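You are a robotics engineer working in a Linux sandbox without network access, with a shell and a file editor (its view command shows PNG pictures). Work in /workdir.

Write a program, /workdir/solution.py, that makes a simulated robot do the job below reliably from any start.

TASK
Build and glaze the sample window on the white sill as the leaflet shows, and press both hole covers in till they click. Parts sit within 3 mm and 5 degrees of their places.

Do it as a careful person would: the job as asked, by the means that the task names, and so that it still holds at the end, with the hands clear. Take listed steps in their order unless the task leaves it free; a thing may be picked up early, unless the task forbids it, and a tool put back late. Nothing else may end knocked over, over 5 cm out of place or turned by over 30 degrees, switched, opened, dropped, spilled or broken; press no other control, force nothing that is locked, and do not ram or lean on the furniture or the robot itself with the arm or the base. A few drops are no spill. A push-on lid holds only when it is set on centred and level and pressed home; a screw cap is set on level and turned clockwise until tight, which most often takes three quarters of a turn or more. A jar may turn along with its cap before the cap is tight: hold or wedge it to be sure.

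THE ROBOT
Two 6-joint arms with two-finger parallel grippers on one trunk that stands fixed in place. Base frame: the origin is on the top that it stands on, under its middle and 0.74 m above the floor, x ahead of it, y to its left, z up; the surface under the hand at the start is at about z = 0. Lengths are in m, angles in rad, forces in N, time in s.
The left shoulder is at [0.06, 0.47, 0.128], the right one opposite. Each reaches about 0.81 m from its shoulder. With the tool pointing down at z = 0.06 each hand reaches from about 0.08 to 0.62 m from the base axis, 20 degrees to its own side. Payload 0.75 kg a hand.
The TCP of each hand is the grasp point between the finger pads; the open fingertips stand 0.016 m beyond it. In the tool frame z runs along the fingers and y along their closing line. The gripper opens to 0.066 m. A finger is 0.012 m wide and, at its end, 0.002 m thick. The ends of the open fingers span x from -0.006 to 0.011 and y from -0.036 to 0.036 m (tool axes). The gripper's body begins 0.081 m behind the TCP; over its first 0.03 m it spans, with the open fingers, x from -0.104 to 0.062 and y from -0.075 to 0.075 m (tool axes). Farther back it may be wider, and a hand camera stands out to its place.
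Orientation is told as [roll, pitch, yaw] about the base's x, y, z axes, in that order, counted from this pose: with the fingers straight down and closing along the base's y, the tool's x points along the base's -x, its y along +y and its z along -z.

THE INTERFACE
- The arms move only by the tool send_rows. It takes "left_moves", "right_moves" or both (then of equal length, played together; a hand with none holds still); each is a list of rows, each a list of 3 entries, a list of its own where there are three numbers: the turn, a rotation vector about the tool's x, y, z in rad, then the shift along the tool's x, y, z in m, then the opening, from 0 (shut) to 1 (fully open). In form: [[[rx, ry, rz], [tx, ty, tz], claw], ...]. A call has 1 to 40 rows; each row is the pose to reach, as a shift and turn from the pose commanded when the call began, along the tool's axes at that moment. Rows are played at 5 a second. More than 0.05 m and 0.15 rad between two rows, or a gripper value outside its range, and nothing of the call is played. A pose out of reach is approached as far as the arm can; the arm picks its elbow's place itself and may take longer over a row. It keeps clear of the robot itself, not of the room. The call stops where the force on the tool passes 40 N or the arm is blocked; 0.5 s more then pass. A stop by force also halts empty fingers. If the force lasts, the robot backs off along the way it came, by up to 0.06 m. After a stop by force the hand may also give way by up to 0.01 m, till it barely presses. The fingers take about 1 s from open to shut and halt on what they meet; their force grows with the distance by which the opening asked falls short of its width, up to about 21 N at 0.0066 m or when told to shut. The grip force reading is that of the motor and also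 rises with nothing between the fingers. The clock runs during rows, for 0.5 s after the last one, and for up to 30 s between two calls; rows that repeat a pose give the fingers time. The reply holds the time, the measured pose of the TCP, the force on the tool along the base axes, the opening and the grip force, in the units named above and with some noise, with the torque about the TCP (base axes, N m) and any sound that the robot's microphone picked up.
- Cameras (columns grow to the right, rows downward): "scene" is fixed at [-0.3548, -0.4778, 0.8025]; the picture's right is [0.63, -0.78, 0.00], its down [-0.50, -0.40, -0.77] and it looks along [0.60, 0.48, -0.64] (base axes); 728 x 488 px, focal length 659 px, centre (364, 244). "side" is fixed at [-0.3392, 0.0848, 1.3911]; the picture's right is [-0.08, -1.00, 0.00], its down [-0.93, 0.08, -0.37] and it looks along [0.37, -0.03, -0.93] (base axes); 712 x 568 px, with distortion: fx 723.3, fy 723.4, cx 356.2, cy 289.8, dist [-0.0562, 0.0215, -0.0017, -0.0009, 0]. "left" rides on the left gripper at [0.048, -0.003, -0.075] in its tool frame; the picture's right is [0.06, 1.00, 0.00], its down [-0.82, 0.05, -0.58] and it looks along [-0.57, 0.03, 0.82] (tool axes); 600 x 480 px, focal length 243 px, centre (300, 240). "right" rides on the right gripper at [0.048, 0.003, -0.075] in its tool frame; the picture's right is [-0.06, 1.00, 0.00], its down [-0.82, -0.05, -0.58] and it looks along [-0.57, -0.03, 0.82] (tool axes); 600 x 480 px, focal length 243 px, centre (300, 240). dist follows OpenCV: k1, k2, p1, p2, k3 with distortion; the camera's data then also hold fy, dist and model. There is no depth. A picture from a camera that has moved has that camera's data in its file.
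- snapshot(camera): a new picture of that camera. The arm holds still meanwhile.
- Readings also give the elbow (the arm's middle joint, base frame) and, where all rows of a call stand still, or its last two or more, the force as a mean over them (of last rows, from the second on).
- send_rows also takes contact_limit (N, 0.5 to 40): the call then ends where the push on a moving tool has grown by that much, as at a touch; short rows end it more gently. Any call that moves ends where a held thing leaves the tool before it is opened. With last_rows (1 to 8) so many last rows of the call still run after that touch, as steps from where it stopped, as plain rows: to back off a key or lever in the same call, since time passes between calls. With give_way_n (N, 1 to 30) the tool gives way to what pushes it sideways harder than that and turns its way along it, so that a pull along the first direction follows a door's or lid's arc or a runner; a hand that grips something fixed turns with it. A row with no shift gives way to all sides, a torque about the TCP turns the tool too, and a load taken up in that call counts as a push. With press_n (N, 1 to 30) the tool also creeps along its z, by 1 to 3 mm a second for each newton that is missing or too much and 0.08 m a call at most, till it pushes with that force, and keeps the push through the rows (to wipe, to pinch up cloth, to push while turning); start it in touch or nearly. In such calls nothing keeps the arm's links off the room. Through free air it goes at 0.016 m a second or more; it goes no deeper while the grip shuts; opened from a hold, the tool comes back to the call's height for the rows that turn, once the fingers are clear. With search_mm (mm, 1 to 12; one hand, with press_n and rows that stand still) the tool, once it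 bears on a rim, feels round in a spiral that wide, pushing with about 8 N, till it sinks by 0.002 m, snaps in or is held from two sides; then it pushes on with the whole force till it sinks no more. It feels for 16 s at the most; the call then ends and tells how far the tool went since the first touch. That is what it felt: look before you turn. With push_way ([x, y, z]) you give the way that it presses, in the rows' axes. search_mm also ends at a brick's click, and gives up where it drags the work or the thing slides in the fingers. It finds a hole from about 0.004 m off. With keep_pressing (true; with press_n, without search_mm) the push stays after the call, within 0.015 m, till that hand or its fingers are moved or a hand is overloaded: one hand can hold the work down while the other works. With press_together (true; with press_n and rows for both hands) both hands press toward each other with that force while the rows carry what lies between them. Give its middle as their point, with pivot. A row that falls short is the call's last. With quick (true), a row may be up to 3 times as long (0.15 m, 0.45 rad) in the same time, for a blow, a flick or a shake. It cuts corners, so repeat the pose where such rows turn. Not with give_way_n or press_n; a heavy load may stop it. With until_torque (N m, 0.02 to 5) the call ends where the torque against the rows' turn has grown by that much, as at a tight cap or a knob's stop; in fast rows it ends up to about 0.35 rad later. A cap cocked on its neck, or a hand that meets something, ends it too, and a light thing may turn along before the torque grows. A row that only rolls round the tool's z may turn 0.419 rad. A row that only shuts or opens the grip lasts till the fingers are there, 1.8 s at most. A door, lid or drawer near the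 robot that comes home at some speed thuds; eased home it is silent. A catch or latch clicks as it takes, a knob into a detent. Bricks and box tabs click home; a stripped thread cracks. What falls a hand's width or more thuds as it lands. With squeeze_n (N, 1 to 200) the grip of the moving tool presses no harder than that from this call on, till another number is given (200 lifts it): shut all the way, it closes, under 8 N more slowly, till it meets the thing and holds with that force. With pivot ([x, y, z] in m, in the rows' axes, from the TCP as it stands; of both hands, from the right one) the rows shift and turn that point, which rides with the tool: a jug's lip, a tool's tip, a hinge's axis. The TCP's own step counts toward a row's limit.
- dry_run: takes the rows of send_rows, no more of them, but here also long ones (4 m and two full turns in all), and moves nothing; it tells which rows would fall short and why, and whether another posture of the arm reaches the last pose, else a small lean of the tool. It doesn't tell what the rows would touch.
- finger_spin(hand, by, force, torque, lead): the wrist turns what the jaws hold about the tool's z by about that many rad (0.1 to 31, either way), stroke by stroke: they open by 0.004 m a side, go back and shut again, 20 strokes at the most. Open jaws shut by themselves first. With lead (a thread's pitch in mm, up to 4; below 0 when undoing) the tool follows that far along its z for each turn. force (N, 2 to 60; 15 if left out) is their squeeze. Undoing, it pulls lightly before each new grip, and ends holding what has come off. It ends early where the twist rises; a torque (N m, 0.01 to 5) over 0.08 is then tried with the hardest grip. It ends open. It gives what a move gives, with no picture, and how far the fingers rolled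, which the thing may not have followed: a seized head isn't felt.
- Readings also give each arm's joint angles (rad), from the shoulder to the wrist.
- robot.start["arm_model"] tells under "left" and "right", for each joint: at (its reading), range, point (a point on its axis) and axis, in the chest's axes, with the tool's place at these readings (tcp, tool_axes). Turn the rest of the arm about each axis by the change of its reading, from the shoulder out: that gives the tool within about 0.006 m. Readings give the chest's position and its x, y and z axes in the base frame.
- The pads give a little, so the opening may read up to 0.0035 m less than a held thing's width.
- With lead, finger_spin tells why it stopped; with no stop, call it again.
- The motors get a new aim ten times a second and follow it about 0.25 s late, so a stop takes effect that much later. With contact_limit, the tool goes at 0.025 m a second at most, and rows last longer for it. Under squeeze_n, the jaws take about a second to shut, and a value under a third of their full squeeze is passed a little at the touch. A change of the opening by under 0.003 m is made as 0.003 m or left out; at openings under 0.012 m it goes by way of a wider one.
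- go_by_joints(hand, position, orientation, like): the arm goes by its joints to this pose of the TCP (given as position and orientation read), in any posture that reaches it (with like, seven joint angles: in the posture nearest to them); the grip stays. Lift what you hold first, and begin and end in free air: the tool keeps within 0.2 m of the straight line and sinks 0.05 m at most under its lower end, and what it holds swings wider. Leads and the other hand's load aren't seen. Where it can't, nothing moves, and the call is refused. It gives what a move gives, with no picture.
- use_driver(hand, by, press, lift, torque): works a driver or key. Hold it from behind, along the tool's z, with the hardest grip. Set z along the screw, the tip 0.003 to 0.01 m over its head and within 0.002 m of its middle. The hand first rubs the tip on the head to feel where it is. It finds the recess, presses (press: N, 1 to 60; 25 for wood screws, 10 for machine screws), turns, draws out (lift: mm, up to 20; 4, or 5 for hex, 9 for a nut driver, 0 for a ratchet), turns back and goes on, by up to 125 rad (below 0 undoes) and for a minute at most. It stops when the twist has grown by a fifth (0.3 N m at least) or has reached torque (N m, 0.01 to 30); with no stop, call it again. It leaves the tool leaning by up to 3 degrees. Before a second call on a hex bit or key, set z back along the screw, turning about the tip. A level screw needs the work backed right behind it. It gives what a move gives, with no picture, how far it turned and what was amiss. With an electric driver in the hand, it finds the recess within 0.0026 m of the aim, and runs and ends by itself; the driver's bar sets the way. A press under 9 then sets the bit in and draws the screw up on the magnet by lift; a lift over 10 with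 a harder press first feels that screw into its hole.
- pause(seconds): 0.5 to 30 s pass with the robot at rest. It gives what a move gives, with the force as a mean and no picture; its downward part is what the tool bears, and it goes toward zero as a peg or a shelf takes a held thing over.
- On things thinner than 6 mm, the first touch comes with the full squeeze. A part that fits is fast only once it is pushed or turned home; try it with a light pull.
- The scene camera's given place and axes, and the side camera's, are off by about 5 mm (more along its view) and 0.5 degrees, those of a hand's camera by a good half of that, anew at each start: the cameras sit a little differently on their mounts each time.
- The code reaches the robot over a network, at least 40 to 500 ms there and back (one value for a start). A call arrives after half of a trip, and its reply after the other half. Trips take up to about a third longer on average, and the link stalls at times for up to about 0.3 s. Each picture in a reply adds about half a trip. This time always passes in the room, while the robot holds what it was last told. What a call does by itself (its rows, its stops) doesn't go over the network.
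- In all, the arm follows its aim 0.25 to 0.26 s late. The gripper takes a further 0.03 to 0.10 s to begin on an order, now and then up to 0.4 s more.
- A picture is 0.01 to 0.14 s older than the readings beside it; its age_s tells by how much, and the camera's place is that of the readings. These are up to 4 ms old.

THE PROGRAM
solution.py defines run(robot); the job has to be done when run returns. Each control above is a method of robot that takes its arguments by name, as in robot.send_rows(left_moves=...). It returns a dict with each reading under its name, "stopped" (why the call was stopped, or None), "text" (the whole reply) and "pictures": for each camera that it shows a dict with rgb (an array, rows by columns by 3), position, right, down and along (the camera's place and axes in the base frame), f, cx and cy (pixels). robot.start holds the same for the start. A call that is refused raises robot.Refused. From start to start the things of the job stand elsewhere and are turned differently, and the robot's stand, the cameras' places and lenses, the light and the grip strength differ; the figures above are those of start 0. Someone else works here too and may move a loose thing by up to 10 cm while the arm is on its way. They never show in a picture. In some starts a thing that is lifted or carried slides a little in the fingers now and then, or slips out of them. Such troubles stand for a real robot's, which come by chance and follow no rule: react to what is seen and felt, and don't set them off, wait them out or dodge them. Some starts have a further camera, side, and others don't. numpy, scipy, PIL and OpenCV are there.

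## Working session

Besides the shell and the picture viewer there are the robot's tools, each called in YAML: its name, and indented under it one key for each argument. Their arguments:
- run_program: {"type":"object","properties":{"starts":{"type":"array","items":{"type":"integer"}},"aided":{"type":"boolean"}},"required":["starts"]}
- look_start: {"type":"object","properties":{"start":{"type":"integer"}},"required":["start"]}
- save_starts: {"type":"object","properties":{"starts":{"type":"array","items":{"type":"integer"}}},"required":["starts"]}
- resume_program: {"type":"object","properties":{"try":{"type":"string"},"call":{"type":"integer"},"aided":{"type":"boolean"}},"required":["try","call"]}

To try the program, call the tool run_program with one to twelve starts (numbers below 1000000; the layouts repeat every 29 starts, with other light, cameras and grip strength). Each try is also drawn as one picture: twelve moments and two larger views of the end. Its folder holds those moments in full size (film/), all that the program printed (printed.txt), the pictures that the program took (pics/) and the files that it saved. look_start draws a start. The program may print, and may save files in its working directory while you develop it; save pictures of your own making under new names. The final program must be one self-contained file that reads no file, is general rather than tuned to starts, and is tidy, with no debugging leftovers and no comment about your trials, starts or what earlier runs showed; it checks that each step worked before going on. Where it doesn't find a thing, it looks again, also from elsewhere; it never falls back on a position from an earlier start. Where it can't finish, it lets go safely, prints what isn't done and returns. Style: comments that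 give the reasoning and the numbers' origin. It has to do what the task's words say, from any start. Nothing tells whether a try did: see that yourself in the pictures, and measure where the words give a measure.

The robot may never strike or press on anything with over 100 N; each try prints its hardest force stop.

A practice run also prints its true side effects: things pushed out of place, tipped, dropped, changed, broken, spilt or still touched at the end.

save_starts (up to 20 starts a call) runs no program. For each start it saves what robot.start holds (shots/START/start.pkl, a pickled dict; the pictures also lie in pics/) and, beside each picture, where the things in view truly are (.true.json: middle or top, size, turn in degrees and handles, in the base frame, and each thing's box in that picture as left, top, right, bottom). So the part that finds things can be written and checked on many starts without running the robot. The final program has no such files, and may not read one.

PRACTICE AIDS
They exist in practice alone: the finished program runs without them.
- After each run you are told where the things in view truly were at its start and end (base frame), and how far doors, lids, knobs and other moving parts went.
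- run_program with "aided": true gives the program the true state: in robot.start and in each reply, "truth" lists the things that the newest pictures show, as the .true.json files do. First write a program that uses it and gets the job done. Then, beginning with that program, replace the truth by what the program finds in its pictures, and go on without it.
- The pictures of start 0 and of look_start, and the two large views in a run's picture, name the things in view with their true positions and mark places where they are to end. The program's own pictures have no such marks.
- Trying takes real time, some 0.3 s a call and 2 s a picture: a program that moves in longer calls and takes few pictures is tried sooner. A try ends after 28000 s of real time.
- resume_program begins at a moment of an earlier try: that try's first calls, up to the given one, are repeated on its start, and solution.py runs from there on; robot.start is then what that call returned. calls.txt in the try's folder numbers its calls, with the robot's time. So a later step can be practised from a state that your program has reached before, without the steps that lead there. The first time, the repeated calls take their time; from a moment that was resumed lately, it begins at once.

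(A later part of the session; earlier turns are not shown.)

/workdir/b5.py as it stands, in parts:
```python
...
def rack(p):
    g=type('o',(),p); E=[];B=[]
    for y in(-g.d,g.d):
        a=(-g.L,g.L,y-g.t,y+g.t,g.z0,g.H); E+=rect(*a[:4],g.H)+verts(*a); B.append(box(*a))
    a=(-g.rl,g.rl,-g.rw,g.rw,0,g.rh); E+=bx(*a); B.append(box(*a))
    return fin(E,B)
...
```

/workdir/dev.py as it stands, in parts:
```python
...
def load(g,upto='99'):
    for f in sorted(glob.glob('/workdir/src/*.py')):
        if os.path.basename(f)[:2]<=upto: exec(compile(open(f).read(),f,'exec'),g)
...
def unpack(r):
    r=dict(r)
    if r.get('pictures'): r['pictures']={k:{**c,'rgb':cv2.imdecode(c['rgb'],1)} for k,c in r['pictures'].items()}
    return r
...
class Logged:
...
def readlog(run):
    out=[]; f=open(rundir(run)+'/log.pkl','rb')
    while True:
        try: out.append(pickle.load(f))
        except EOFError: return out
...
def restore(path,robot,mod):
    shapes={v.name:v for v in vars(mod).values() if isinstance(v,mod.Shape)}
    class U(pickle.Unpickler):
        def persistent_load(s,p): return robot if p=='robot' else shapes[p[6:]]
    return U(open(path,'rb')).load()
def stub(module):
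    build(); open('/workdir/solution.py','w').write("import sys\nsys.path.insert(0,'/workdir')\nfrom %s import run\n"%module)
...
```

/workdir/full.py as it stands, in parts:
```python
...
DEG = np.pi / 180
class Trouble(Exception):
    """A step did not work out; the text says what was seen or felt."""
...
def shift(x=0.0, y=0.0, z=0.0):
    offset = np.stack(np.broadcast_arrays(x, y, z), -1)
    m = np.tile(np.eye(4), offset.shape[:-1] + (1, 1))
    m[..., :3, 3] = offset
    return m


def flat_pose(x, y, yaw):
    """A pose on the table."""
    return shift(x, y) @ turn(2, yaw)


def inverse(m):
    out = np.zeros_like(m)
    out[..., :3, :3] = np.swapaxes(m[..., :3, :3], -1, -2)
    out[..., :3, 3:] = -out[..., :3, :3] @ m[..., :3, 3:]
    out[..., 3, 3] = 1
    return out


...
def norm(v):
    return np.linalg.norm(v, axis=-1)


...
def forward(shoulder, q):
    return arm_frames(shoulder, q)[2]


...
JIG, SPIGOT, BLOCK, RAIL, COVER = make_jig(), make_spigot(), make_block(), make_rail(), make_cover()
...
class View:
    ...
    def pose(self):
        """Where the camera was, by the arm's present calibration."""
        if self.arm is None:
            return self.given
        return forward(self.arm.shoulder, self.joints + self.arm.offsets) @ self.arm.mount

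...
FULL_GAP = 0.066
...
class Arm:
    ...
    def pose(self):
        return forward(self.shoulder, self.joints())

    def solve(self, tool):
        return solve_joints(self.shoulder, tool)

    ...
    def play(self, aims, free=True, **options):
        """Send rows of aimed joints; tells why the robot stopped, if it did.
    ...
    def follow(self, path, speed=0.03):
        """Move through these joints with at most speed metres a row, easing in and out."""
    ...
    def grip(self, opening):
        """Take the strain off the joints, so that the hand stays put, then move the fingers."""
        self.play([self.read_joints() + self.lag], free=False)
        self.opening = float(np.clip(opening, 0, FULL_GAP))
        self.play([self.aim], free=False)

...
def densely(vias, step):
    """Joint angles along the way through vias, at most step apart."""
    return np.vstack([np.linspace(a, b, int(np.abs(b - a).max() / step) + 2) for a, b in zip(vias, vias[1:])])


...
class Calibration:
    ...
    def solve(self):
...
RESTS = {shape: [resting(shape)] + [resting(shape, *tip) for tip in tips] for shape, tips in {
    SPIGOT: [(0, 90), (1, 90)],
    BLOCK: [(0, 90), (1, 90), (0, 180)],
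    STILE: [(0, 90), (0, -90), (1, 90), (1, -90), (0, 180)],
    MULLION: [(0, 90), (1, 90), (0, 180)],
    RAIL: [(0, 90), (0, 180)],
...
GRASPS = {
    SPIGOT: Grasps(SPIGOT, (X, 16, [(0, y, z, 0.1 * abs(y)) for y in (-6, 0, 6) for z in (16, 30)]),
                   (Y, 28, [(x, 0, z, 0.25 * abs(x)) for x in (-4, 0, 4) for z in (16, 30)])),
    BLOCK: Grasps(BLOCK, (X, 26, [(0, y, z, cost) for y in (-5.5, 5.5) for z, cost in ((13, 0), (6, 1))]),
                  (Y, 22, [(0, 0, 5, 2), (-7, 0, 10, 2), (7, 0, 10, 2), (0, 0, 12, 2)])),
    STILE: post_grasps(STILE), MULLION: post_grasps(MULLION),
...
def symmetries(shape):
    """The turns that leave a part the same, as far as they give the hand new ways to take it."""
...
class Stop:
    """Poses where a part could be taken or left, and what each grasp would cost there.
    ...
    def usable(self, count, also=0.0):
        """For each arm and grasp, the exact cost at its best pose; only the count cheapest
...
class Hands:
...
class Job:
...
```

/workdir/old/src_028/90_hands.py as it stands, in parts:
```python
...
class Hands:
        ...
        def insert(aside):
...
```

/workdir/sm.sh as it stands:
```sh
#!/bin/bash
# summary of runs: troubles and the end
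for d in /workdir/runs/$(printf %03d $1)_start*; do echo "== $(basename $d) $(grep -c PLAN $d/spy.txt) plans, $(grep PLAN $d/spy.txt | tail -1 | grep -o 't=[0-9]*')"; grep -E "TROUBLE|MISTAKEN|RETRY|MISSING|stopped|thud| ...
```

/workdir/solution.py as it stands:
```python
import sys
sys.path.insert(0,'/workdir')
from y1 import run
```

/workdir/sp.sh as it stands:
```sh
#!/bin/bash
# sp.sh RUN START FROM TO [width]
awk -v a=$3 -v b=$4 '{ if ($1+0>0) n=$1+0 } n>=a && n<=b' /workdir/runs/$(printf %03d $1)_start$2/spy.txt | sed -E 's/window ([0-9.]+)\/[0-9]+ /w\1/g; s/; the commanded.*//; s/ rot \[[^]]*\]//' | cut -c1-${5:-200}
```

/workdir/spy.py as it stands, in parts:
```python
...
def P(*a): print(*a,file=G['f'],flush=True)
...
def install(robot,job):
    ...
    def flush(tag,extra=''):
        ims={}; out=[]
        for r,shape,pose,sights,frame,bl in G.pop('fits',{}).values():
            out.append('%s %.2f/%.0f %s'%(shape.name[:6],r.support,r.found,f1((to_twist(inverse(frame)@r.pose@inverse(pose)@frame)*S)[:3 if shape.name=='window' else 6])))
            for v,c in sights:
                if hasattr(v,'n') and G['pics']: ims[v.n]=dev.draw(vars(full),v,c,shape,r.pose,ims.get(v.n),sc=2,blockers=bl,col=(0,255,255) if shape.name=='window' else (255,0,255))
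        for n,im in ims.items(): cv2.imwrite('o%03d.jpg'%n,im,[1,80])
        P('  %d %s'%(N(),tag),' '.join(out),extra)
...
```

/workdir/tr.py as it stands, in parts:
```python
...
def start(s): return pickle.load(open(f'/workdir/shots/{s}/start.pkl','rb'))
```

View /workdir/runs/028_start0/film.png

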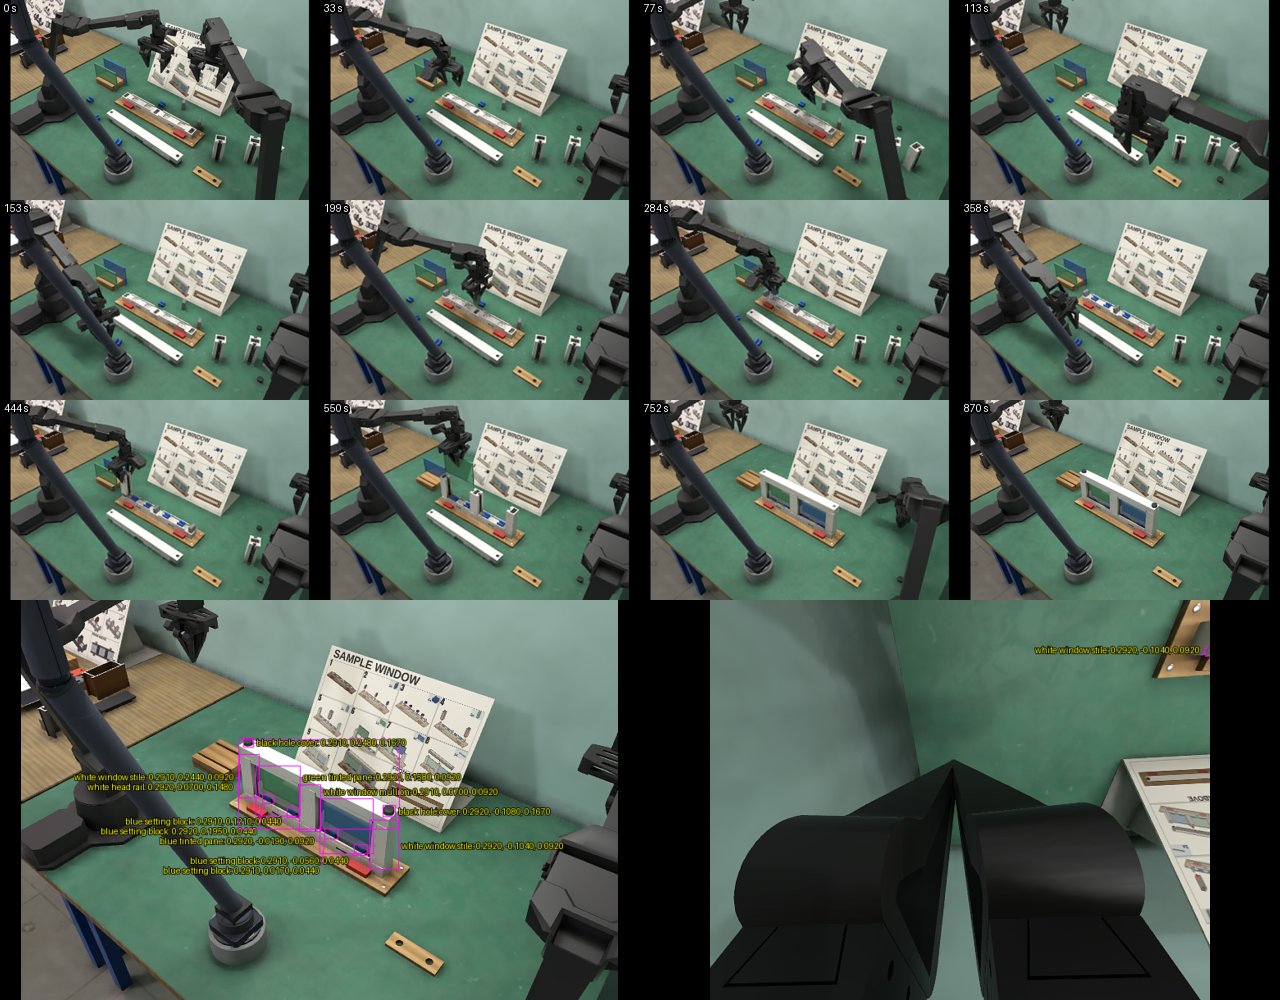

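```bash
cd /workdir && cat > y2.py <<'EOF'
# practice driver: opens the fingers once on the way, to exercise the recovery
import spy,dev,full,sys,os,json,numpy as np
from full import *
PLAN=json.load(open('/workdir/drops.json'))
def run(robot):
    robot=dev.Logged(robot,limit=2200,seconds=3600); job=full.Job(robot)
    spy.install(robot,job)
    rng=np.random.default_rng(int(abs(robot.start['left_position'][0]*1e5+robot.start['right_position'][1]*1e4))+PLAN['seed'])
    kinds=rng.choice(PLAN['kinds'],PLAN['count'],replace=False)
    drops={rng.choice([p.name for p in job.places if k in p.name]) for k in kinds}
    old=Hands.seat
    def seat(s,arm,pose,place):
        if place.name in drops:
            drops.discard(place.name)
            route=s.room.route(arm,arm.solve(shift(z=place.entry+.03)@pose@inverse(arm.holding.in_hand)))
            if route is None: return old(s,arm,pose,place)
            path=densely(route,.02); T=forward(arm.shoulder,path)[:,:3,3]; gone=np.r_[0,np.cumsum(norm(np.diff(T,axis=0)))]
            k=min(np.searchsorted(gone,rng.uniform(*PLAN['gone'])),len(path)-1)
            arm.follow(path[1:k+1]); spy.P(robot.n,'LET FALL',place.name,(arm.pose()[:3,3]*1e3).round()); arm.opening=FULL_GAP; arm.play([arm.aim],free=False); arm.grip(0); raise Trouble('let fall')
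        return old(s,arm,pose,place)
    Hands.seat=seat
    try: job.run()
    finally: sys.stdout.flush()
EOF
echo '{"seed":1,"kinds":["stile","block","cover","rail","mullion","spigot"],"count":3,"gone":[0.04,0.16]}' > drops.json
python -c "import dev; dev.stub('y1')"
```

```text
(no output)
```

run_program:
  starts: [7,28,18]
  aided: true

```text
start 7: the program ran to its end; ended at 906 s after 583 calls; force stops 0; side effects: none; picture: runs/033_start7/film.png
truly, at the start (base frame, m): frame spigot middle [0.164, -0.352, 0.023], turned -97.0 degrees; white window stile middle [0.292, -0.279, 0.052], turned -111.0 degrees; frame spigot middle [0.403, -0.043, 0.023], turned -128.0 degrees; white window mullion middle [0.445, -0.109, 0.052], turned 164.0 degrees; frame spigot middle [0.254, -0.118, 0.023], turned 49.0 degrees; white window stile middle [0.521, -0.227, 0.052], turned 105.0 degrees; blue setting block middle [0.216, 0.388, 0.009], turned -1.0 degrees; blue setting block middle [0.316, 0.447, 0.009], turned -55.0 degrees; blue setting block middle [0.246, 0.147, 0.009], turned 115.0 degrees; blue setting block middle [0.213, 0.293, 0.009], turned 168.0 degrees; green tinted pane middle [0.371, 0.365, 0.055], turned -90.0 degrees; blue tinted pane middle [0.431, 0.365, 0.055], turned -90.0 degrees; white head rail middle [0.159, -0.016, 0.019], turned -96.0 degrees; black hole cover middle [0.245, -0.171, 0.008], turned 44.0 degrees; black hole cover middle [0.435, -0.448, 0.008], turned -100.0 degrees; leaflet middle [0.617, 0.033, 0.133], turned -88.0 degrees
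truly, at the end (base frame, m): frame spigot middle [0.341, -0.158, 0.043], turned 90.0 degrees; white window stile middle [0.341, -0.154, 0.092], turned 90.0 degrees; frame spigot middle [0.341, 0.198, 0.043], turned 90.0 degrees; white window mullion middle [0.342, 0.02, 0.092], turned -90.0 degrees; frame spigot middle [0.341, 0.02, 0.043], turned 90.0 degrees; white window stile middle [0.341, 0.193, 0.092], turned -90.0 degrees; blue setting block middle [0.342, 0.071, 0.044], turned -90.0 degrees; blue setting block middle [0.341, 0.146, 0.044], turned 90.0 degrees; blue setting block middle [0.341, -0.106, 0.044], turned 90.0 degrees; blue setting block middle [0.341, -0.033, 0.044], turned 90.0 degrees; green tinted pane middle [0.341, 0.108, 0.092], turned -90.0 degrees; blue tinted pane middle [0.342, -0.071, 0.092], turned -90.0 degrees; white head rail middle [0.341, 0.02, 0.148], turned -90.0 degrees; black hole cover middle [0.341, 0.198, 0.167], turned 158.0 degrees; black hole cover middle [0.342, -0.158, 0.167], turned 78.0 degrees
setting block 3: the setting block is not where it was
The window is built and both covers have clicked.

start 28: the program ran to its end; ended at 935 s after 596 calls; force stops 0; side effects: none; picture: runs/033_start28/film.png
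truly, at the start (base frame, m): frame spigot middle [0.073, 0.125, 0.023], turned 4.0 degrees; white window stile middle [0.403, -0.093, 0.052], turned 170.0 degrees; frame spigot middle [0.227, -0.1, 0.023], turned -28.0 degrees; white window mullion middle [0.401, -0.186, 0.052], turned 50.0 degrees; frame spigot middle [0.258, -0.179, 0.023], turned 114.0 degrees; white window stile middle [0.362, -0.254, 0.052], turned -39.0 degrees; blue setting block middle [0.217, 0.422, 0.009], turned 131.0 degrees; blue setting block middle [0.437, 0.275, 0.009], turned 67.0 degrees; blue setting block middle [0.207, 0.324, 0.009], turned -118.0 degrees; blue setting block middle [0.424, 0.203, 0.009], turned 134.0 degrees; green tinted pane middle [0.321, 0.415, 0.055], turned -90.0 degrees; blue tinted pane middle [0.381, 0.415, 0.055], turned -90.0 degrees; white head rail middle [0.159, 0.038, 0.019], turned -85.0 degrees; black hole cover middle [0.093, -0.234, 0.008], turned -152.0 degrees; black hole cover middle [0.079, -0.352, 0.008], turned -58.0 degrees; leaflet middle [0.567, 0.059, 0.133], turned -91.0 degrees
truly, at the end (base frame, m): frame spigot middle [0.291, 0.248, 0.043], turned 90.0 degrees; white window stile middle [0.291, 0.244, 0.092], turned -90.0 degrees; frame spigot middle [0.291, 0.07, 0.043], turned -90.0 degrees; white window mullion middle [0.291, 0.071, 0.092], turned -90.0 degrees; frame spigot middle [0.291, -0.108, 0.043], turned 90.0 degrees; white window stile middle [0.292, -0.103, 0.092], turned 90.0 degrees; blue setting block middle [0.292, 0.195, 0.044], turned -90.0 degrees; blue setting block middle [0.291, 0.018, 0.044], turned 90.0 degrees; blue setting block middle [0.292, 0.121, 0.044], turned -90.0 degrees; blue setting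 block middle [0.291, -0.057, 0.044], turned 90.0 degrees; green tinted pane middle [0.292, 0.159, 0.092], turned -90.0 degrees; blue tinted pane middle [0.292, -0.02, 0.092], turned -90.0 degrees; white head rail middle [0.291, 0.071, 0.148], turned 90.0 degrees; black hole cover middle [0.291, 0.249, 0.167], turned -141.0 degrees; black hole cover middle [0.292, -0.107, 0.167], turned -178.0 degrees
left hole cover: the hole cover is not where it was
left hole cover: the left hole cover does not sit right
left hole cover: the hole cover is not where it was
The window is built and both covers have clicked.

start 18: the program ran to its end; ended at 841 s after 556 calls; force stops 0; side effects: none; picture: runs/033_start18/film.png
truly, at the start (base frame, m): frame spigot middle [0.276, -0.305, 0.023], turned 53.0 degrees; white window stile middle [0.187, -0.108, 0.052], turned -131.0 degrees; frame spigot middle [0.052, -0.338, 0.023], turned 164.0 degrees; white window mullion middle [0.363, -0.37, 0.052], turned -31.0 degrees; frame spigot middle [0.094, -0.299, 0.023], turned -109.0 degrees; white window stile middle [0.384, -0.099, 0.052], turned 69.0 degrees; blue setting block middle [0.078, 0.299, 0.009], turned 180.0 degrees; blue setting block middle [0.523, 0.312, 0.009], turned -50.0 degrees; blue setting block middle [0.456, 0.315, 0.009], turned -63.0 degrees; blue setting block middle [0.388, 0.223, 0.009], turned 5.0 degrees; green tinted pane middle [0.321, 0.415, 0.055], turned -90.0 degrees; blue tinted pane middle [0.381, 0.415, 0.055], turned -90.0 degrees; white head rail middle [0.138, 0.122, 0.019], turned -89.0 degrees; black hole cover middle [0.371, -0.212, 0.008], turned 114.0 degrees; black hole cover middle [-0.015, -0.131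, 0.008], turned 98.0 degrees; leaflet middle [0.565, 0.041, 0.133], turned -89.0 degrees
truly, at the end (base frame, m): frame spigot middle [0.291, 0.07, 0.043], turned 90.0 degrees; white window stile middle [0.292, -0.104, 0.092], turned 90.0 degrees; frame spigot middle [0.291, -0.108, 0.043], turned 90.0 degrees; white window mullion middle [0.291, 0.07, 0.092], turned -90.0 degrees; frame spigot middle [0.291, 0.248, 0.043], turned 90.0 degrees; white window stile middle [0.291, 0.243, 0.092], turned -90.0 degrees; blue setting block middle [0.291, 0.017, 0.044], turned 90.0 degrees; blue setting block middle [0.291, 0.122, 0.044], turned -90.0 degrees; blue setting block middle [0.292, 0.195, 0.044], turned 90.0 degrees; blue setting block middle [0.291, -0.056, 0.044], turned -90.0 degrees; green tinted pane middle [0.292, 0.158, 0.092], turned -90.0 degrees; blue tinted pane middle [0.291, -0.02, 0.092], turned 90.0 degrees; white head rail middle [0.292, 0.07, 0.148], turned -90.0 degrees; black hole cover middle [0.292, -0.108, 0.167], turned -103.0 degrees; black hole cover middle [0.292, 0.248, 0.167], turned 45.0 degrees
The window is built and both covers have clicked.
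```

```bash
cd /workdir && ./sm.sh 33 200 10; python -c "import dev; dev.stub('y2')"
```

```text
== 033_start18 18 plans, t=575
== 033_start28 20 plans, t=649
456 TROUBLE the hole cover is not where it was
486 TROUBLE the left hole cover does not sit right
492 TROUBLE the hole cover is not where it was
504 search 6 views 0s: hole co MISSING
== 033_start7 21 plans, t=586
204 RETRY setting block 2 [0.8 -0.5 4.0 -0.3 -0.0 0.3]
219 TROUBLE the setting block is not where it was
325 MISTAKEN stile [280.9 -199.4 1.2 -0.2 0.1 105.9]
```

run_program:
  starts: [3,4,6,8]
  aided: true

```text
start 3: the program ran to its end; ended at 1233 s after 708 calls; force stops 0; side effects: none; picture: runs/034_start3/film.png
truly, at the start (base frame, m): frame spigot middle [0.241, -0.238, 0.023], turned 121.0 degrees; white window stile middle [0.344, -0.331, 0.052], turned 7.0 degrees; frame spigot middle [0.347, -0.179, 0.023], turned -140.0 degrees; white window mullion middle [0.259, -0.451, 0.052], turned 91.0 degrees; frame spigot middle [0.025, -0.227, 0.023], turned -122.0 degrees; white window stile middle [-0.008, -0.338, 0.052], turned -160.0 degrees; blue setting block middle [0.478, 0.491, 0.009], turned -5.0 degrees; blue setting block middle [0.151, 0.313, 0.009], turned 163.0 degrees; blue setting block middle [0.394, 0.183, 0.009], turned -70.0 degrees; blue setting block middle [0.402, 0.077, 0.009], turned -93.0 degrees; green tinted pane middle [0.321, 0.415, 0.055], turned -90.0 degrees; blue tinted pane middle [0.381, 0.415, 0.055], turned -90.0 degrees; white head rail middle [0.178, 0.058, 0.019], turned 100.0 degrees; black hole cover middle [0.308, -0.236, 0.008], turned -147.0 degrees; black hole cover middle [0.246, -0.309, 0.008], turned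 71.0 degrees; leaflet middle [0.543, 0.062, 0.133], turned -89.0 degrees
truly, at the end (base frame, m): 
setting block 4: let fall
head rail: let fall
left hole cover: let fall
left hole cover: the fingers did not close on the hole cover
left hole cover: the fingers did not close on the hole cover
left hole cover: the fingers did not close on the hole cover
left hole cover: the fingers did not close on the hole cover
left hole cover: the fingers did not close on the hole cover
left hole cover: the fingers did not close on the hole cover
left hole cover: the fingers did not close on the hole cover
left hole cover: the fingers did not close on the hole cover
left hole cover: the fingers did not close on the hole cover
left hole cover: the fingers did not close on the hole cover
Stopped: Hopeless('the left hole cover could not be seated')
Not done: left hole cover, right hole cover

start 4: the program ran to its end; ended at 1085 s after 701 calls; force stops 0; side effects: none; picture: runs/034_start4/film.png
truly, at the start (base frame, m): frame spigot middle [0.497, -0.313, 0.023], turned -10.0 degrees; white window stile middle [0.179, -0.307, 0.052], turned 35.0 degrees; frame spigot middle [0.276, -0.393, 0.023], turned -55.0 degrees; white window mullion middle [0.445, 0.097, 0.052], turned -48.0 degrees; frame spigot middle [0.448, -0.126, 0.023], turned 109.0 degrees; white window stile middle [0.175, -0.005, 0.052], turned 0.0 degrees; blue setting block middle [0.124, 0.353, 0.009], turned 162.0 degrees; blue setting block middle [0.233, 0.117, 0.009], turned 78.0 degrees; blue setting block middle [0.094, 0.266, 0.009], turned -109.0 degrees; blue setting block middle [0.143, 0.282, 0.009], turned 116.0 degrees; green tinted pane middle [0.371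, 0.365, 0.055], turned -90.0 degrees; blue tinted pane middle [0.431, 0.365, 0.055], turned -90.0 degrees; white head rail middle [0.107, -0.044, 0.019], turned -93.0 degrees; black hole cover middle [0.211, -0.179, 0.008], turned -33.0 degrees; black hole cover middle [0.298, -0.3, 0.008], turned 44.0 degrees; leaflet middle [0.615, 0.02, 0.133], turned -90.0 degrees
truly, at the end (base frame, m): frame spigot middle [0.341, 0.02, 0.043], turned -90.0 degrees; white window stile middle [0.342, -0.153, 0.092], turned 90.0 degrees; frame spigot middle [0.341, -0.158, 0.043], turned 90.0 degrees; white window mullion middle [0.342, 0.02, 0.092], turned -90.0 degrees; white window stile middle [0.341, 0.194, 0.092], turned -90.0 degrees; blue setting block middle [0.342, 0.145, 0.044], turned 90.0 degrees; blue setting block middle [0.341, -0.106, 0.044], turned -90.0 degrees; blue setting block middle [0.341, -0.032, 0.044], turned 90.0 degrees; blue setting block middle [0.342, 0.071, 0.044], turned -90.0 degrees; green tinted pane middle [0.342, 0.109, 0.092], turned -90.0 degrees; blue tinted pane middle [0.342, -0.07, 0.092], turned 90.0 degrees; white head rail middle [0.342, 0.02, 0.148], turned 90.0 degrees; black hole cover middle [0.342, 0.198, 0.167], turned 106.0 degrees; black hole cover middle [0.342, -0.158, 0.167], turned -170.0 degrees
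left spigot: let fall
mullion: let fall
head rail: let fall
The window is built and both covers have clicked.

start 6: the program ran to its end; ended at 912 s after 410 calls; force stops 0; side effects: none; picture: runs/034_start6/film.png
truly, at the start (base frame, m): frame spigot middle [0.065, -0.267, 0.023], turned -11.0 degrees; white window stile middle [0.152, -0.228, 0.052], turned -174.0 degrees; frame spigot middle [0.33, -0.436, 0.023], turned -101.0 degrees; white window mullion middle [0.134, -0.13, 0.052], turned 70.0 degrees; frame spigot middle [0.366, -0.265, 0.023], turned -33.0 degrees; white window stile middle [0.483, -0.273, 0.052], turned 157.0 degrees; blue setting block middle [0.462, 0.254, 0.009], turned 34.0 degrees; blue setting block middle [0.214, 0.271, 0.009], turned 8.0 degrees; blue setting block middle [0.176, 0.18, 0.009], turned 10.0 degrees; blue setting block middle [0.2, 0.434, 0.009], turned 76.0 degrees; green tinted pane middle [0.371, 0.365, 0.055], turned -90.0 degrees; blue tinted pane middle [0.431, 0.365, 0.055], turned -90.0 degrees; white head rail middle [0.238, -0.009, 0.019], turned -89.0 degrees; black hole cover middle [0.17, -0.326, 0.008], turned 157.0 degrees; black hole cover middle [0.449, -0.006, 0.008], turned -60.0 degrees; leaflet middle [0.606, -0.007, 0.133], turned -90.0 degrees
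truly, at the end (base frame, m): frame spigot middle [0.341, 0.02, 0.043], turned 90.0 degrees; white window stile middle [0.152, -0.228, 0.052], turned -174.0 degrees; frame spigot middle [0.341, -0.158, 0.043], turned -90.0 degrees; white window mullion middle [0.134, -0.13, 0.052], turned 70.0 degrees; frame spigot middle [0.341, 0.198, 0.043], turned -90.0 degrees; white window stile middle [0.483, -0.273, 0.052], turned 157.0 degrees; blue setting block middle [0.467, 0.368, 0.011], turned 43.0 degrees; blue setting block middle [0.341, 0.072, 0.044], turned 90.0 degrees; blue setting block middle [0.341, -0.033, 0.044], turned 90.0 degrees; blue setting block middle [0.342, 0.146, 0.044], turned -90.0 degrees; green tinted pane middle [0.076, 0.27, 0.049], turned 0.0 degrees; blue tinted pane middle [0.144, 0.059, 0.049], turned 90.0 degrees; white head rail middle [0.238, -0.009, 0.019], turned -89.0 degrees; black hole cover middle [0.17, -0.326, 0.008], turned 157.0 degrees; black hole cover middle [0.449, -0.006, 0.008], turned -60.0 degrees
left spigot: let fall
setting block 3: the setting block is not where it was
setting block 3: let fall
setting block 4: no hand can bring it to its place
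setting block 4: no hand can bring it to its place
setting block 4: no hand can bring it to its place
setting block 4: no hand can bring it to its place
setting block 4: no hand can bring it to its place
setting block 4: no hand can bring it to its place
setting block 4: no hand can bring it to its place
setting block 4: no hand can bring it to its place
setting block 4: no hand can bring it to its place
setting block 4: no hand can bring it to its place
Stopped: Hopeless('the setting block 4 could not be seated')
Not done: setting block 4, left stile, right stile, mullion, green pane, blue pane, head rail, left hole cover, right hole cover

start 8: the program ran to its end; ended at 1447 s after 725 calls; force stops 0; side effects: none; picture: runs/034_start8/film.png
truly, at the start (base frame, m): frame spigot middle [0.227, -0.142, 0.023], turned 26.0 degrees; white window stile middle [0.297, -0.302, 0.052], turned 37.0 degrees; frame spigot middle [0.428, 0.019, 0.023], turned 170.0 degrees; white window mullion middle [0.419, -0.327, 0.052], turned 122.0 degrees; frame spigot middle [0.356, -0.262, 0.023], turned -148.0 degrees; white window stile middle [0.454, -0.21, 0.052], turned -1.0 degrees; blue setting block middle [0.237, 0.121, 0.009], turned 37.0 degrees; blue setting block middle [0.195, 0.336, 0.009], turned 11.0 degrees; blue setting block middle [0.253, -0.012, 0.009], turned -60.0 degrees; blue setting block middle [0.457, 0.16, 0.009], turned -116.0 degrees; green tinted pane middle [0.371, 0.365, 0.055], turned -90.0 degrees; blue tinted pane middle [0.431, 0.365, 0.055], turned -90.0 degrees; white head rail middle [0.128, -0.135, 0.019], turned 93.0 degrees; black hole cover middle [0.414, -0.403, 0.008], turned 158.0 degrees; black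 hole cover middle [0.363, -0.352, 0.008], turned -62.0 degrees; leaflet middle [0.615, 0.02, 0.133], turned -90.0 degrees
truly, at the end (base frame, m): frame spigot middle [0.341, 0.02, 0.043], turned -90.0 degrees; white window stile middle [0.341, -0.154, 0.092], turned 90.0 degrees; frame spigot middle [0.341, 0.198, 0.043], turned 90.0 degrees; white window mullion middle [0.341, 0.021, 0.092], turned 90.0 degrees; frame spigot middle [0.341, -0.158, 0.043], turned -90.0 degrees; white window stile middle [0.341, 0.193, 0.092], turned -90.0 degrees; blue setting block middle [0.341, -0.032, 0.044], turned 90.0 degrees; blue setting block middle [0.342, 0.146, 0.044], turned 90.0 degrees; blue setting block middle [0.341, -0.106, 0.044], turned -90.0 degrees; blue setting block middle [0.341, 0.071, 0.044], turned 90.0 degrees; green tinted pane middle [0.342, 0.108, 0.092], turned -90.0 degrees; blue tinted pane middle [0.341, -0.07, 0.092], turned -90.0 degrees; white head rail middle [0.341, 0.02, 0.148], turned 90.0 degrees; black hole cover middle [0.414, -0.403, 0.008], turned 158.0 degrees; black hole cover middle [0.178, 0.175, 0.008], turned 32.0 degrees
left stile: let fall
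left stile: stopped in row 5 (left hand): the held thing left the tool; the commanded pose is now the measured one
left stile: the left stile does not go in
head rail: let fall
left hole cover: let fall
left hole cover: the fingers did not close on the hole cover
left hole cover: the fingers did not close on the hole cover
left hole cover: the fingers did not close on the hole cover
left hole cover: the fingers did not close on the hole cover
left hole cover: the fingers did not close on the hole cover
left hole cover: the fingers did not close on the hole cover
left hole cover: the fingers did not close on the hole cover
left hole cover: the fingers did not close on the hole cover
left hole cover: the fingers did not close on the hole cover
left hole cover: the fingers did not close on the hole cover
Stopped: Hopeless('the left hole cover could not be seated')
Not done: left hole cover, right hole cover
```

```bash
cd /workdir && ./sp.sh 33 28 456 530 200 | grep -vE " to \["; 
```

```text
  456 _loose hole c 0.08/3 [-1.7 2.2 -0.0 -0.0 0.0 -0.0] 
456 TROUBLE the hole cover is not where it was
463 search 3 views 2s: hole co [122   3   9] up1.0
463 fallen 0s same
463 PLAN left hole cover left from [122.   3.   9.] tilt 8/8 w 21 pad [0.0 0.0 14.0] cost 0.5 direct (2s, t=535)
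  466 _loose hole c 0.74/31 [1.0 -0.6 -0.7 0.0 -0.0 -0.4] 
  467 l dz -19.3 miss [1.1 1.6 1.6] Fz 4  
  468 l dz -15.4 miss [2.0 1.5 1.0] Fz 4  
  469 l dz -10.9 miss [1.4 0.8 0.2] Fz 4  
  470 _loose hole c 0.91/38 [-0.1 0.3 -0.2 0.0 0.0 0.7] 
  472 grip 0.0 -> 19.2 moved [1.1 -0.6 -0.1] 
  473 l dz 15.0 miss [0.9 -0.2 0.7] Fz -7  
  475 held w0.72[-0.4 0.2 -1.1] hole c 0.89/22 [0.4 0.1 -0.1 -0.0 0.1 0.0] slid [0.4 -0.0 0.1] AT [-1.6 -5.6 38.6 -0.8 -0.1 -0.3] TRUE [-2 -4 38] t1
475 INTRUSION 0.2
  476 l dz -19.6 miss [0.2 0.3 0.1] Fz 4  
  477 held w0.72[-0.6 0.1 -1.0] hole c 0.94/23 [-0.0 0.0 -0.0 -0.0 -0.0 -0.0] slid [-0.0 -0.0 -0.0] AT [0.4 0.3 18.9 -0.0 0.1 -0.1] TRUE [-1  1 18] t1
  478 l dz -9.9 miss [-0.0 -0.6 0.1] Fz 4  
  479 l stir miss [1.1 -0.6 1.4] Fz 4  
  480 held w0.77[0.2 -0.3 0.1] hole c 0.92/23 [0.0 0.1 0.1 -0.0 -0.0 0.0] slid [0.0 0.1 -0.0] AT [0.4 -0.1 -0.2 -0.2 -0.3 0.2] TRUE [0 0 0] t1
  481 l dz -1.8 miss [0.4 -0.1 1.8] Fz 6  
  482 held w0.77[0.2 -0.3 0.2] hole c 0.92/23 [-0.0 0.1 0.0 -0.0 -0.0 -0.0] slid [-0.0 0.0 -0.0] AT [0.3 -0.1 -0.3 -0.2 -0.3 0.2] TRUE [0 0 0] t1
  484 grip 32.2 -> 32.5 moved [0.1 0.3 0.1] 
  485 l dz 44.7 miss [0.0 -0.2 -0.6] Fz -4  
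  486 seated w0.94[-2.0 -0.4 -0.4] hole c 0.41/17 [0.4 0.2 1.0 -0.0 0.1 -0.0] 
486 TROUBLE the left hole cover does not sit right
486 PLAN left hole cover left from [296. 247. 178.] tilt -0/-0 w 21 pad [0.0 0.0 14.0] cost 0.6 direct (1s, t=569)
  488 _loose hole c 0.51/21 [-5.2 -0.4 -0.1 0.0 0.0 -0.4] 
  489 l dz -20.6 miss [-0.2 0.5 1.4] Fz 4  
  490 l dz -15.4 miss [0.1 0.4 -0.1] Fz 4  
  491 l dz -9.9 miss [-0.6 -0.5 -0.5] Fz 5  
  492 _loose hole c 0.41/18 [-1.3 -0.2 -0.3 0.0 -0.0 0.2] 
492 TROUBLE the hole cover is not where it was
504 search 6 views 0s: hole co MISSING
504 fallen 10s [297. 246. 169.] tilt 4
504 PLAN left hole cover left from [297. 246. 169.] tilt 4/0 w 21 pad [0.0 0.0 14.0] cost 0.9 direct (2s, t=601)
  507 _loose hole c 0.87/35 [-0.2 0.5 -0.6 -0.0 0.0 0.4] 
  508 l dz -20.7 miss [0.3 0.1 0.6] Fz 3  
  509 l dz -14.6 miss [0.9 -0.6 -0.8] Fz 5  
  510 l dz -9.1 miss [0.4 -0.1 0.2] Fz 3  
  511 _loose hole c 0.84/37 [-0.2 -0.1 0.2 -0.0 0.0 -0.5] 
  513 grip 0.0 -> 19.6 moved [-0.3 -0.5 -0.2] 
  514 l dz 16.0 miss [-0.2 0.2 -0.0] Fz -5  
  516 held w0.75[0.0 -0.3 -0.1] hole c 0.95/24 [-0.4 0.1 -0.3 -0.0 -0.1 -0.0] slid [-0.4 -0.3 -0.1] AT [-1.9 0.1 31.5 0.5 0.3 0.2] TRUE [-2  1 31] t3
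  517 l dz -12.5 miss [-1.1 -0.1 -0.2] Fz 3  
  518 held w0.75[0.0 -0.2 -0.0] hole c 0.93/23 [0.0 0.0 -0.1 -0.0 -0.1 -0.0] slid [0.0 -0.1 -0.1] AT [-1.1 -0.2 18.7 0.2 0.1 0.1] TRUE [-2  0 18] t4
  519 l dz -9.8 miss [0.4 -0.2 -0.8] Fz 3  
  520 l stir miss [0.0 0.6 1.5] Fz 2  
  521 held w0.69[-0.0 0.5 0.5] hole c 0.96/24 [0.0 0.0 -0.0 -0.0 -0.0 -0.0] slid [0.0 -0.0 -0.0] AT [0.1 -0.1 0.6 0.1 0.1 -0.1] TRUE [-1  1  1] t4
  522 l dz -2.6 miss [0.0 -0.1 2.4] Fz 7  
  523 held w0.70[0.1 0.5 0.3] hole c 0.93/23 [0.0 0.1 -0.0 -0.0 -0.0 -0.0] slid [0.0 -0.0 -0.0] AT [-0.2 -0.1 0.7 -0.4 -0.1 -0.2] TRUE [-1  1  1] t4
  525 grip 32.6 -> 32.5 moved [-0.3 -0.1 0.1] 
  526 l dz 45.0 miss [0.2 1.3 1.8] Fz -5  
  527 seated w0.76[-0.3 0.0 -0.4] hole c 0.93/30 [0.0 0.1 -0.3 -0.0 -0.0 0.0] 
  529 grip 0.0 -> 0.0 moved [-0.4 -0.3 0.3] 
```

```bash
cd /workdir && for s in 3 4 6 8; do echo == $s; grep -E -A1 "LET FALL|fallen|TROUBLE|search [36]|MISTAKEN" runs/034_start$s/spy.txt | grep -E "LET|fallen|search|truth|PLAN|MISTA|TROUBLE [^l]" | cut -c1-150 | head -24; done
```

```text
== 3
247 LET FALL setting block 4 [391.  78. 130.]
256 search 3 views 2s: setting [434  99  12] up-0.0
256 fallen 0s same
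  truth [0.433, 0.098, 0.011] yaw -88.0 tilt 90 [0.0, 0.022]
511 LET FALL head rail [179.  55. 164.]
520 search 3 views 6s: head ra [179  61  19] up1.0
520 fallen 0s same
520 PLAN head rail left from [179.  61.  19.] tilt -15/-15 w 36 pad [0.0 0.0 23.5] cost 0.6 direct (0s, t=580)
579 LET FALL left hole cover [147. -29. 129.]
589 search 3 views 1s: hole co [142 143   8] up-1.0
589 fallen 0s same
  truth [0.141, 0.143, 0.008] yaw -130.0 tilt 180 [0.0, 0.016]
598 TROUBLE the fingers did not close on the hole cover
  truth [0.141, 0.143, 0.008] yaw -130.0 tilt 180 [0.0, 0.016]
609 TROUBLE the fingers did not close on the hole cover
  truth [0.142, 0.143, 0.008] yaw -130.0 tilt 180 [0.0, 0.016]
621 TROUBLE the fingers did not close on the hole cover
  truth [0.142, 0.144, 0.008] yaw -130.0 tilt 180 [0.0, 0.016]
633 TROUBLE the fingers did not close on the hole cover
  truth [0.141, 0.141, 0.008] yaw -120.0 tilt 180 [0.0, 0.016]
645 TROUBLE the fingers did not close on the hole cover
  truth [0.14, 0.141, 0.008] yaw -120.0 tilt 180 [0.0, 0.016]
656 TROUBLE the fingers did not close on the hole cover
  truth [0.142, 0.141, 0.008] yaw -129.0 tilt 180 [0.0, 0.016]
== 4
85 LET FALL left spigot [239. -89.  91.]
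95 search 3 views 4s: spigot [161 -87   9] up-0.0
95 fallen 0s same
  truth [0.151, -0.087, 0.008] yaw 170.0 tilt 90 [0.0, 0.016]
480 LET FALL mullion [436.  81. 211.]
489 search 3 views 10s: mullion [437  82  52] up1.0
489 fallen 0s same
489 PLAN mullion left from [437.  82.  52.] tilt -8/-8 w 36 pad [0.0 0.0 66.0] cost 0.0 direct (0s, t=495)
594 LET FALL head rail [116. -37. 158.]
604 search 3 views 11s: head ra [116 -37  19] up1.0
604 fallen 0s same
604 PLAN head rail left from [116. -37.  19.] tilt 7/8 w 36 pad [0.0 0.0 23.5] cost 1.1 direct (0s, t=631)
== 6
85 LET FALL left spigot [157.  -3. 143.]
95 search 3 views 4s: spigot [ 88 142  10] up0.0
95 fallen 0s same
  truth [0.079, 0.141, 0.008] yaw 82.0 tilt 90 [0.0, 0.016]
263 TROUBLE the setting block is not where it was
270 search 3 views 6s: setting [529 269   9] up1.0
270 fallen 0s same
270 PLAN setting block 3 left from [529. 269.   9.] tilt -15/-15 w 26 pad [0.0 5.5 13.0] cost 1.7 direct (1s, t=337)
280 LET FALL setting block 3 [525. 275. 109.]
289 search 3 views 5s: setting [476 366  13] up0.0
289 fallen 8s [474. 369.  14.] tilt 72
  truth [0.467, 0.368, 0.011] yaw 43.0 tilt 90 [0.0, 0.022]
354 TROUBLE no hand can bring it to its place
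  truth [0.467, 0.368, 0.011] yaw 43.0 tilt 90 [0.0, 0.022]
361 search 3 views 4s: setting [475 366  12] up0.0
361 fallen 0s same
  truth [0.467, 0.368, 0.011] yaw 43.0 tilt 90 [0.0, 0.022]
361 TROUBLE no hand can bring it to its place
  truth [0.467, 0.368, 0.011] yaw 43.0 tilt 90 [0.0, 0.022]
367 search 3 views 4s: setting [473 367  13] up-0.0
367 fallen 9s [474. 366.  14.] tilt 84
  truth [0.467, 0.368, 0.011] yaw 43.0 tilt 90 [0.0, 0.022]
367 TROUBLE no hand can bring it to its place
  truth [0.467, 0.368, 0.011] yaw 43.0 tilt 90 [0.0, 0.022]
== 8
271 LET FALL left stile [237. 127. 200.]
280 search 3 views 16s: stile [207  59  19] up-0.0
280 fallen 0s same
  truth [0.21, 0.056, 0.018] yaw -171.0 tilt 90 [0.0, 0.036]
290 TROUBLE stopped in row 5 (left hand): the held thing left the tool; the commanded pose is now the measured one
  truth [0.21, 0.056, 0.018] yaw -171.0 tilt 90 [0.0, 0.036]
296 search 3 views 17s: stile [217  68  19] up-0.0
296 fallen 0s same
  truth [0.219, 0.066, 0.018] yaw -178.0 tilt 90 [0.0, 0.036]
364 TROUBLE the left stile does not go in
  truth [0.341, 0.19, 0.138] yaw 90.0 tilt 180 [0.086, 0.191]
375 MISTAKEN stile [-7.3 4.7 0.3 0.4 0.0 179.9]
375 PLAN left stile left from [211. 268.  53.] tilt -0/-0 w 36 pad [0.0 0.0 66.0] cost 0.0 direct (0s, t=504)
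527 LET FALL head rail [ 126. -126.   86.]
537 search 3 views 7s: head ra [ 126 -128   19] up1.0
537 fallen 0s same
537 PLAN head rail left from [ 126. -128.   19.] tilt -15/-15 w 36 pad [0.0 0.0 23.5] cost 0.5 direct (0s, t=687)
597 LET FALL left hole cover [208.   3. 129.]
606 search 3 views 1s: hole co [172 182   8] up-1.0
606 fallen 0s same
606 PLAN left hole cover left from [172. 182.   8.] tilt -45/-45 w 12 pad [0.0 0.0 3.0] cost 16.5 [203.  94.] (2s, t=772)
614 TROUBLE the fingers did not close on the hole cover
626 TROUBLE the fingers did not close on the hole cover
  truth [0.175, 0.178, 0.008] yaw 39.0 tilt 180 [0.0, 0.016]
```

```bash
cd /workdir && python -c "
import cv2,numpy as np
ims=[cv2.resize(cv2.imread('runs/033_start28/o%d.jpg'%n),None,fx=.6,fy=.6,interpolation=cv2.INTER_AREA) for n in (486,492)]
cv2.imwrite('v/a.png',np.hstack(ims))"; ./sp.sh 34 3 589 600 200; ./sp.sh 34 8 606 615 200
```

```text
589 search 3 views 1s: hole co [142 143   8] up-1.0
589 fallen 0s same
  truth [0.141, 0.143, 0.008] yaw -130.0 tilt 180 [0.0, 0.016]
589 PLAN left hole cover left from [142. 143.   8.] tilt -45/-45 w 12 pad [0.0 0.0 3.0] cost 16.7 [112. 210.] (3s, t=665)
  590 r to [ 344. -448.  289.]  
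  591 l to [150.  97.  53.]  
  592 _loose hole c 0.88/19 [0.3 -0.4 0.5 0.0 0.0 -0.0] 
  593 l dz -18.1 miss [0.4 0.1 2.3] Fz -4  
  594 l dz -12.2 miss [0.1 0.2 1.7] Fz -4  
  595 l dz -8.8 miss [-0.1 0.0 -0.1] Fz -1  
  596 _loose hole c 0.63/26 [-0.1 2.3 -0.2 0.0 0.0 -0.7] 
  598 grip 0.0 -> 19.1 moved [-0.0 0.3 -0.2] 
598 TROUBLE the fingers did not close on the hole cover
  truth [0.141, 0.143, 0.008] yaw -130.0 tilt 180 [0.0, 0.016]
  600 grip 33.1 -> 33.1 moved [0.1 -0.2 0.2] 
606 search 3 views 1s: hole co [172 182   8] up-1.0
606 fallen 0s same
606 PLAN left hole cover left from [172. 182.   8.] tilt -45/-45 w 12 pad [0.0 0.0 3.0] cost 16.5 [203.  94.] (2s, t=772)
  607 l to [133. 193.  55.]  
  608 _loose hole c 0.88/19 [0.4 -2.7 0.5 -0.0 -0.0 -0.2] 
  609 l dz -20.4 miss [1.5 2.3 -1.2] Fz 3  
  610 l dz -8.7 miss [0.4 -2.6 1.4] Fz 4  
  611 l dz -8.5 miss [-0.3 0.4 -0.6] Fz 4  
  612 _loose hole c 0.71/30 [1.1 0.0 1.0 -0.0 -0.0 -0.9] 
  614 grip 0.0 -> 19.4 moved [0.3 0.6 -0.8] 
614 TROUBLE the fingers did not close on the hole cover
```

View /workdir/v/a.png

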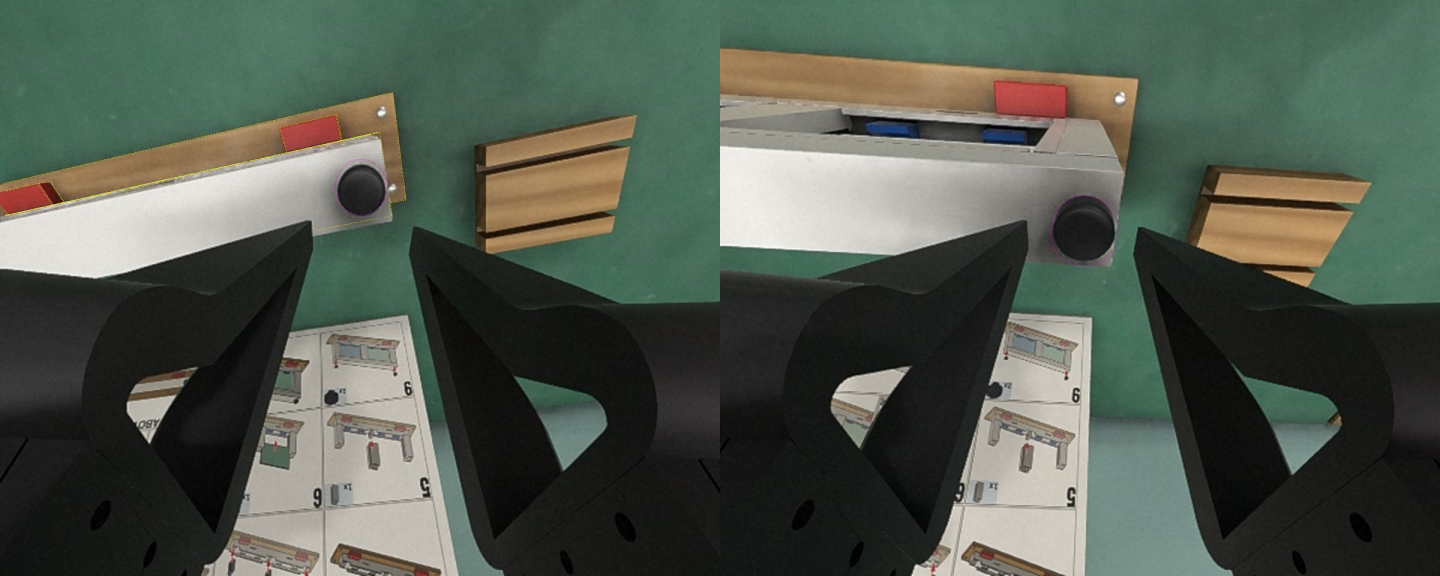

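```bash
cd /workdir && grep -E "PLAN" runs/034_start6/spy.txt | tail -4 | cut -c1-170; ls runs/034_start6/*.pkl | tail -14 | tr '\n' ' '; cat > /tmp/j.py <<'EOF'
import sys; sys.path.insert(0,'/workdir')
import dev,full,time,numpy as np,glob
from full import *
class Yes(dev.Still):
    def dry_run(s,**k): return {'text':''}
r=Yes(dev.unpack(dev.readlog('/workdir/runs/034_start6')[0][2]))
job=dev.restore(sorted(glob.glob('/workdir/runs/034_start6/s*.pkl'))[-1],r,full)
t=[p for p in job.survey.parts if not p.fixed and p.shape is BLOCK][0]; print(t.pose,t.last_seen,job.survey.rack.pose[:3,3])
pl=job.places[6]
for rest in RESTS[BLOCK][1:3]:
  for yaw in (43,133,223,313):
    t.pose=flat_pose(*t.last_seen[:2],yaw*DEG)@rest; out=[]
    for spare in (.014,.008,.005):
        S=Stop(job.room,t,GRASPS[BLOCK],t.pose@symmetries(BLOCK),.015,spare); u=S.usable(500); out.append(np.isfinite(u).sum())
    print(yaw,np.isfinite(S.rough).sum(1),out)
EOF
OMP_NUM_THREADS=1 python /tmp/j.py; ls runs/034_start6/pics | tail -4
```

```text
270 PLAN setting block 3 left from [529. 269.   9.] tilt -15/-15 w 26 pad [0.0 5.5 13.0] cost 1.7 direct (1s, t=337)
289 PLAN setting block 3 left from [185. 179.  10.] tilt -15/-15 w 26 pad [0.0 5.5 13.0] cost 1.6 direct (3s, t=373)
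311 PLAN setting block 4 left from [440. 362.  56.] tilt -1/-0 w 6 pad [0.0 0.0 62.0] cost 1.5 [150.  60.] (3s, t=406)
333 PLAN setting block 4 left from [380. 361.  57.] tilt 1/0 w 6 pad [0.0 0.0 62.0] cost 1.5 [ 90. 270.] (3s, t=431)
runs/034_start6/s257.pkl runs/034_start6/s263.pkl runs/034_start6/s283.pkl runs/034_start6/s311.pkl runs/034_start6/s331.pkl runs/034_start6/s354.pkl runs/034_start6/s361.pkl runs/034_start6/s367.pkl runs/034_start6/s373.pkl runs/034_start6/s379.pkl runs/034_start6/s385.pkl runs/034_start6/s391.pkl runs/034_start6/s397.pkl runs/034_start6/s403.pkl None [0.48 0.37 0.01] [0.41 0.36 0.  ]
43 [104   0] [np.int64(0), np.int64(0), np.int64(0)]
133 [118   0] [np.int64(0), np.int64(0), np.int64(0)]
223 [104   0] [np.int64(0), np.int64(0), np.int64(0)]
313 [118   0] [np.int64(0), np.int64(0), np.int64(0)]
43 [170   0] [np.int64(0), np.int64(0), np.int64(2)]
133 [152   0] [np.int64(0), np.int64(0), np.int64(0)]
223 [172   0] [np.int64(0), np.int64(0), np.int64(2)]
313 [152   0] [np.int64(0), np.int64(0), np.int64(0)]
453_left.json
453_left.png
455_left.json
455_left.png
```

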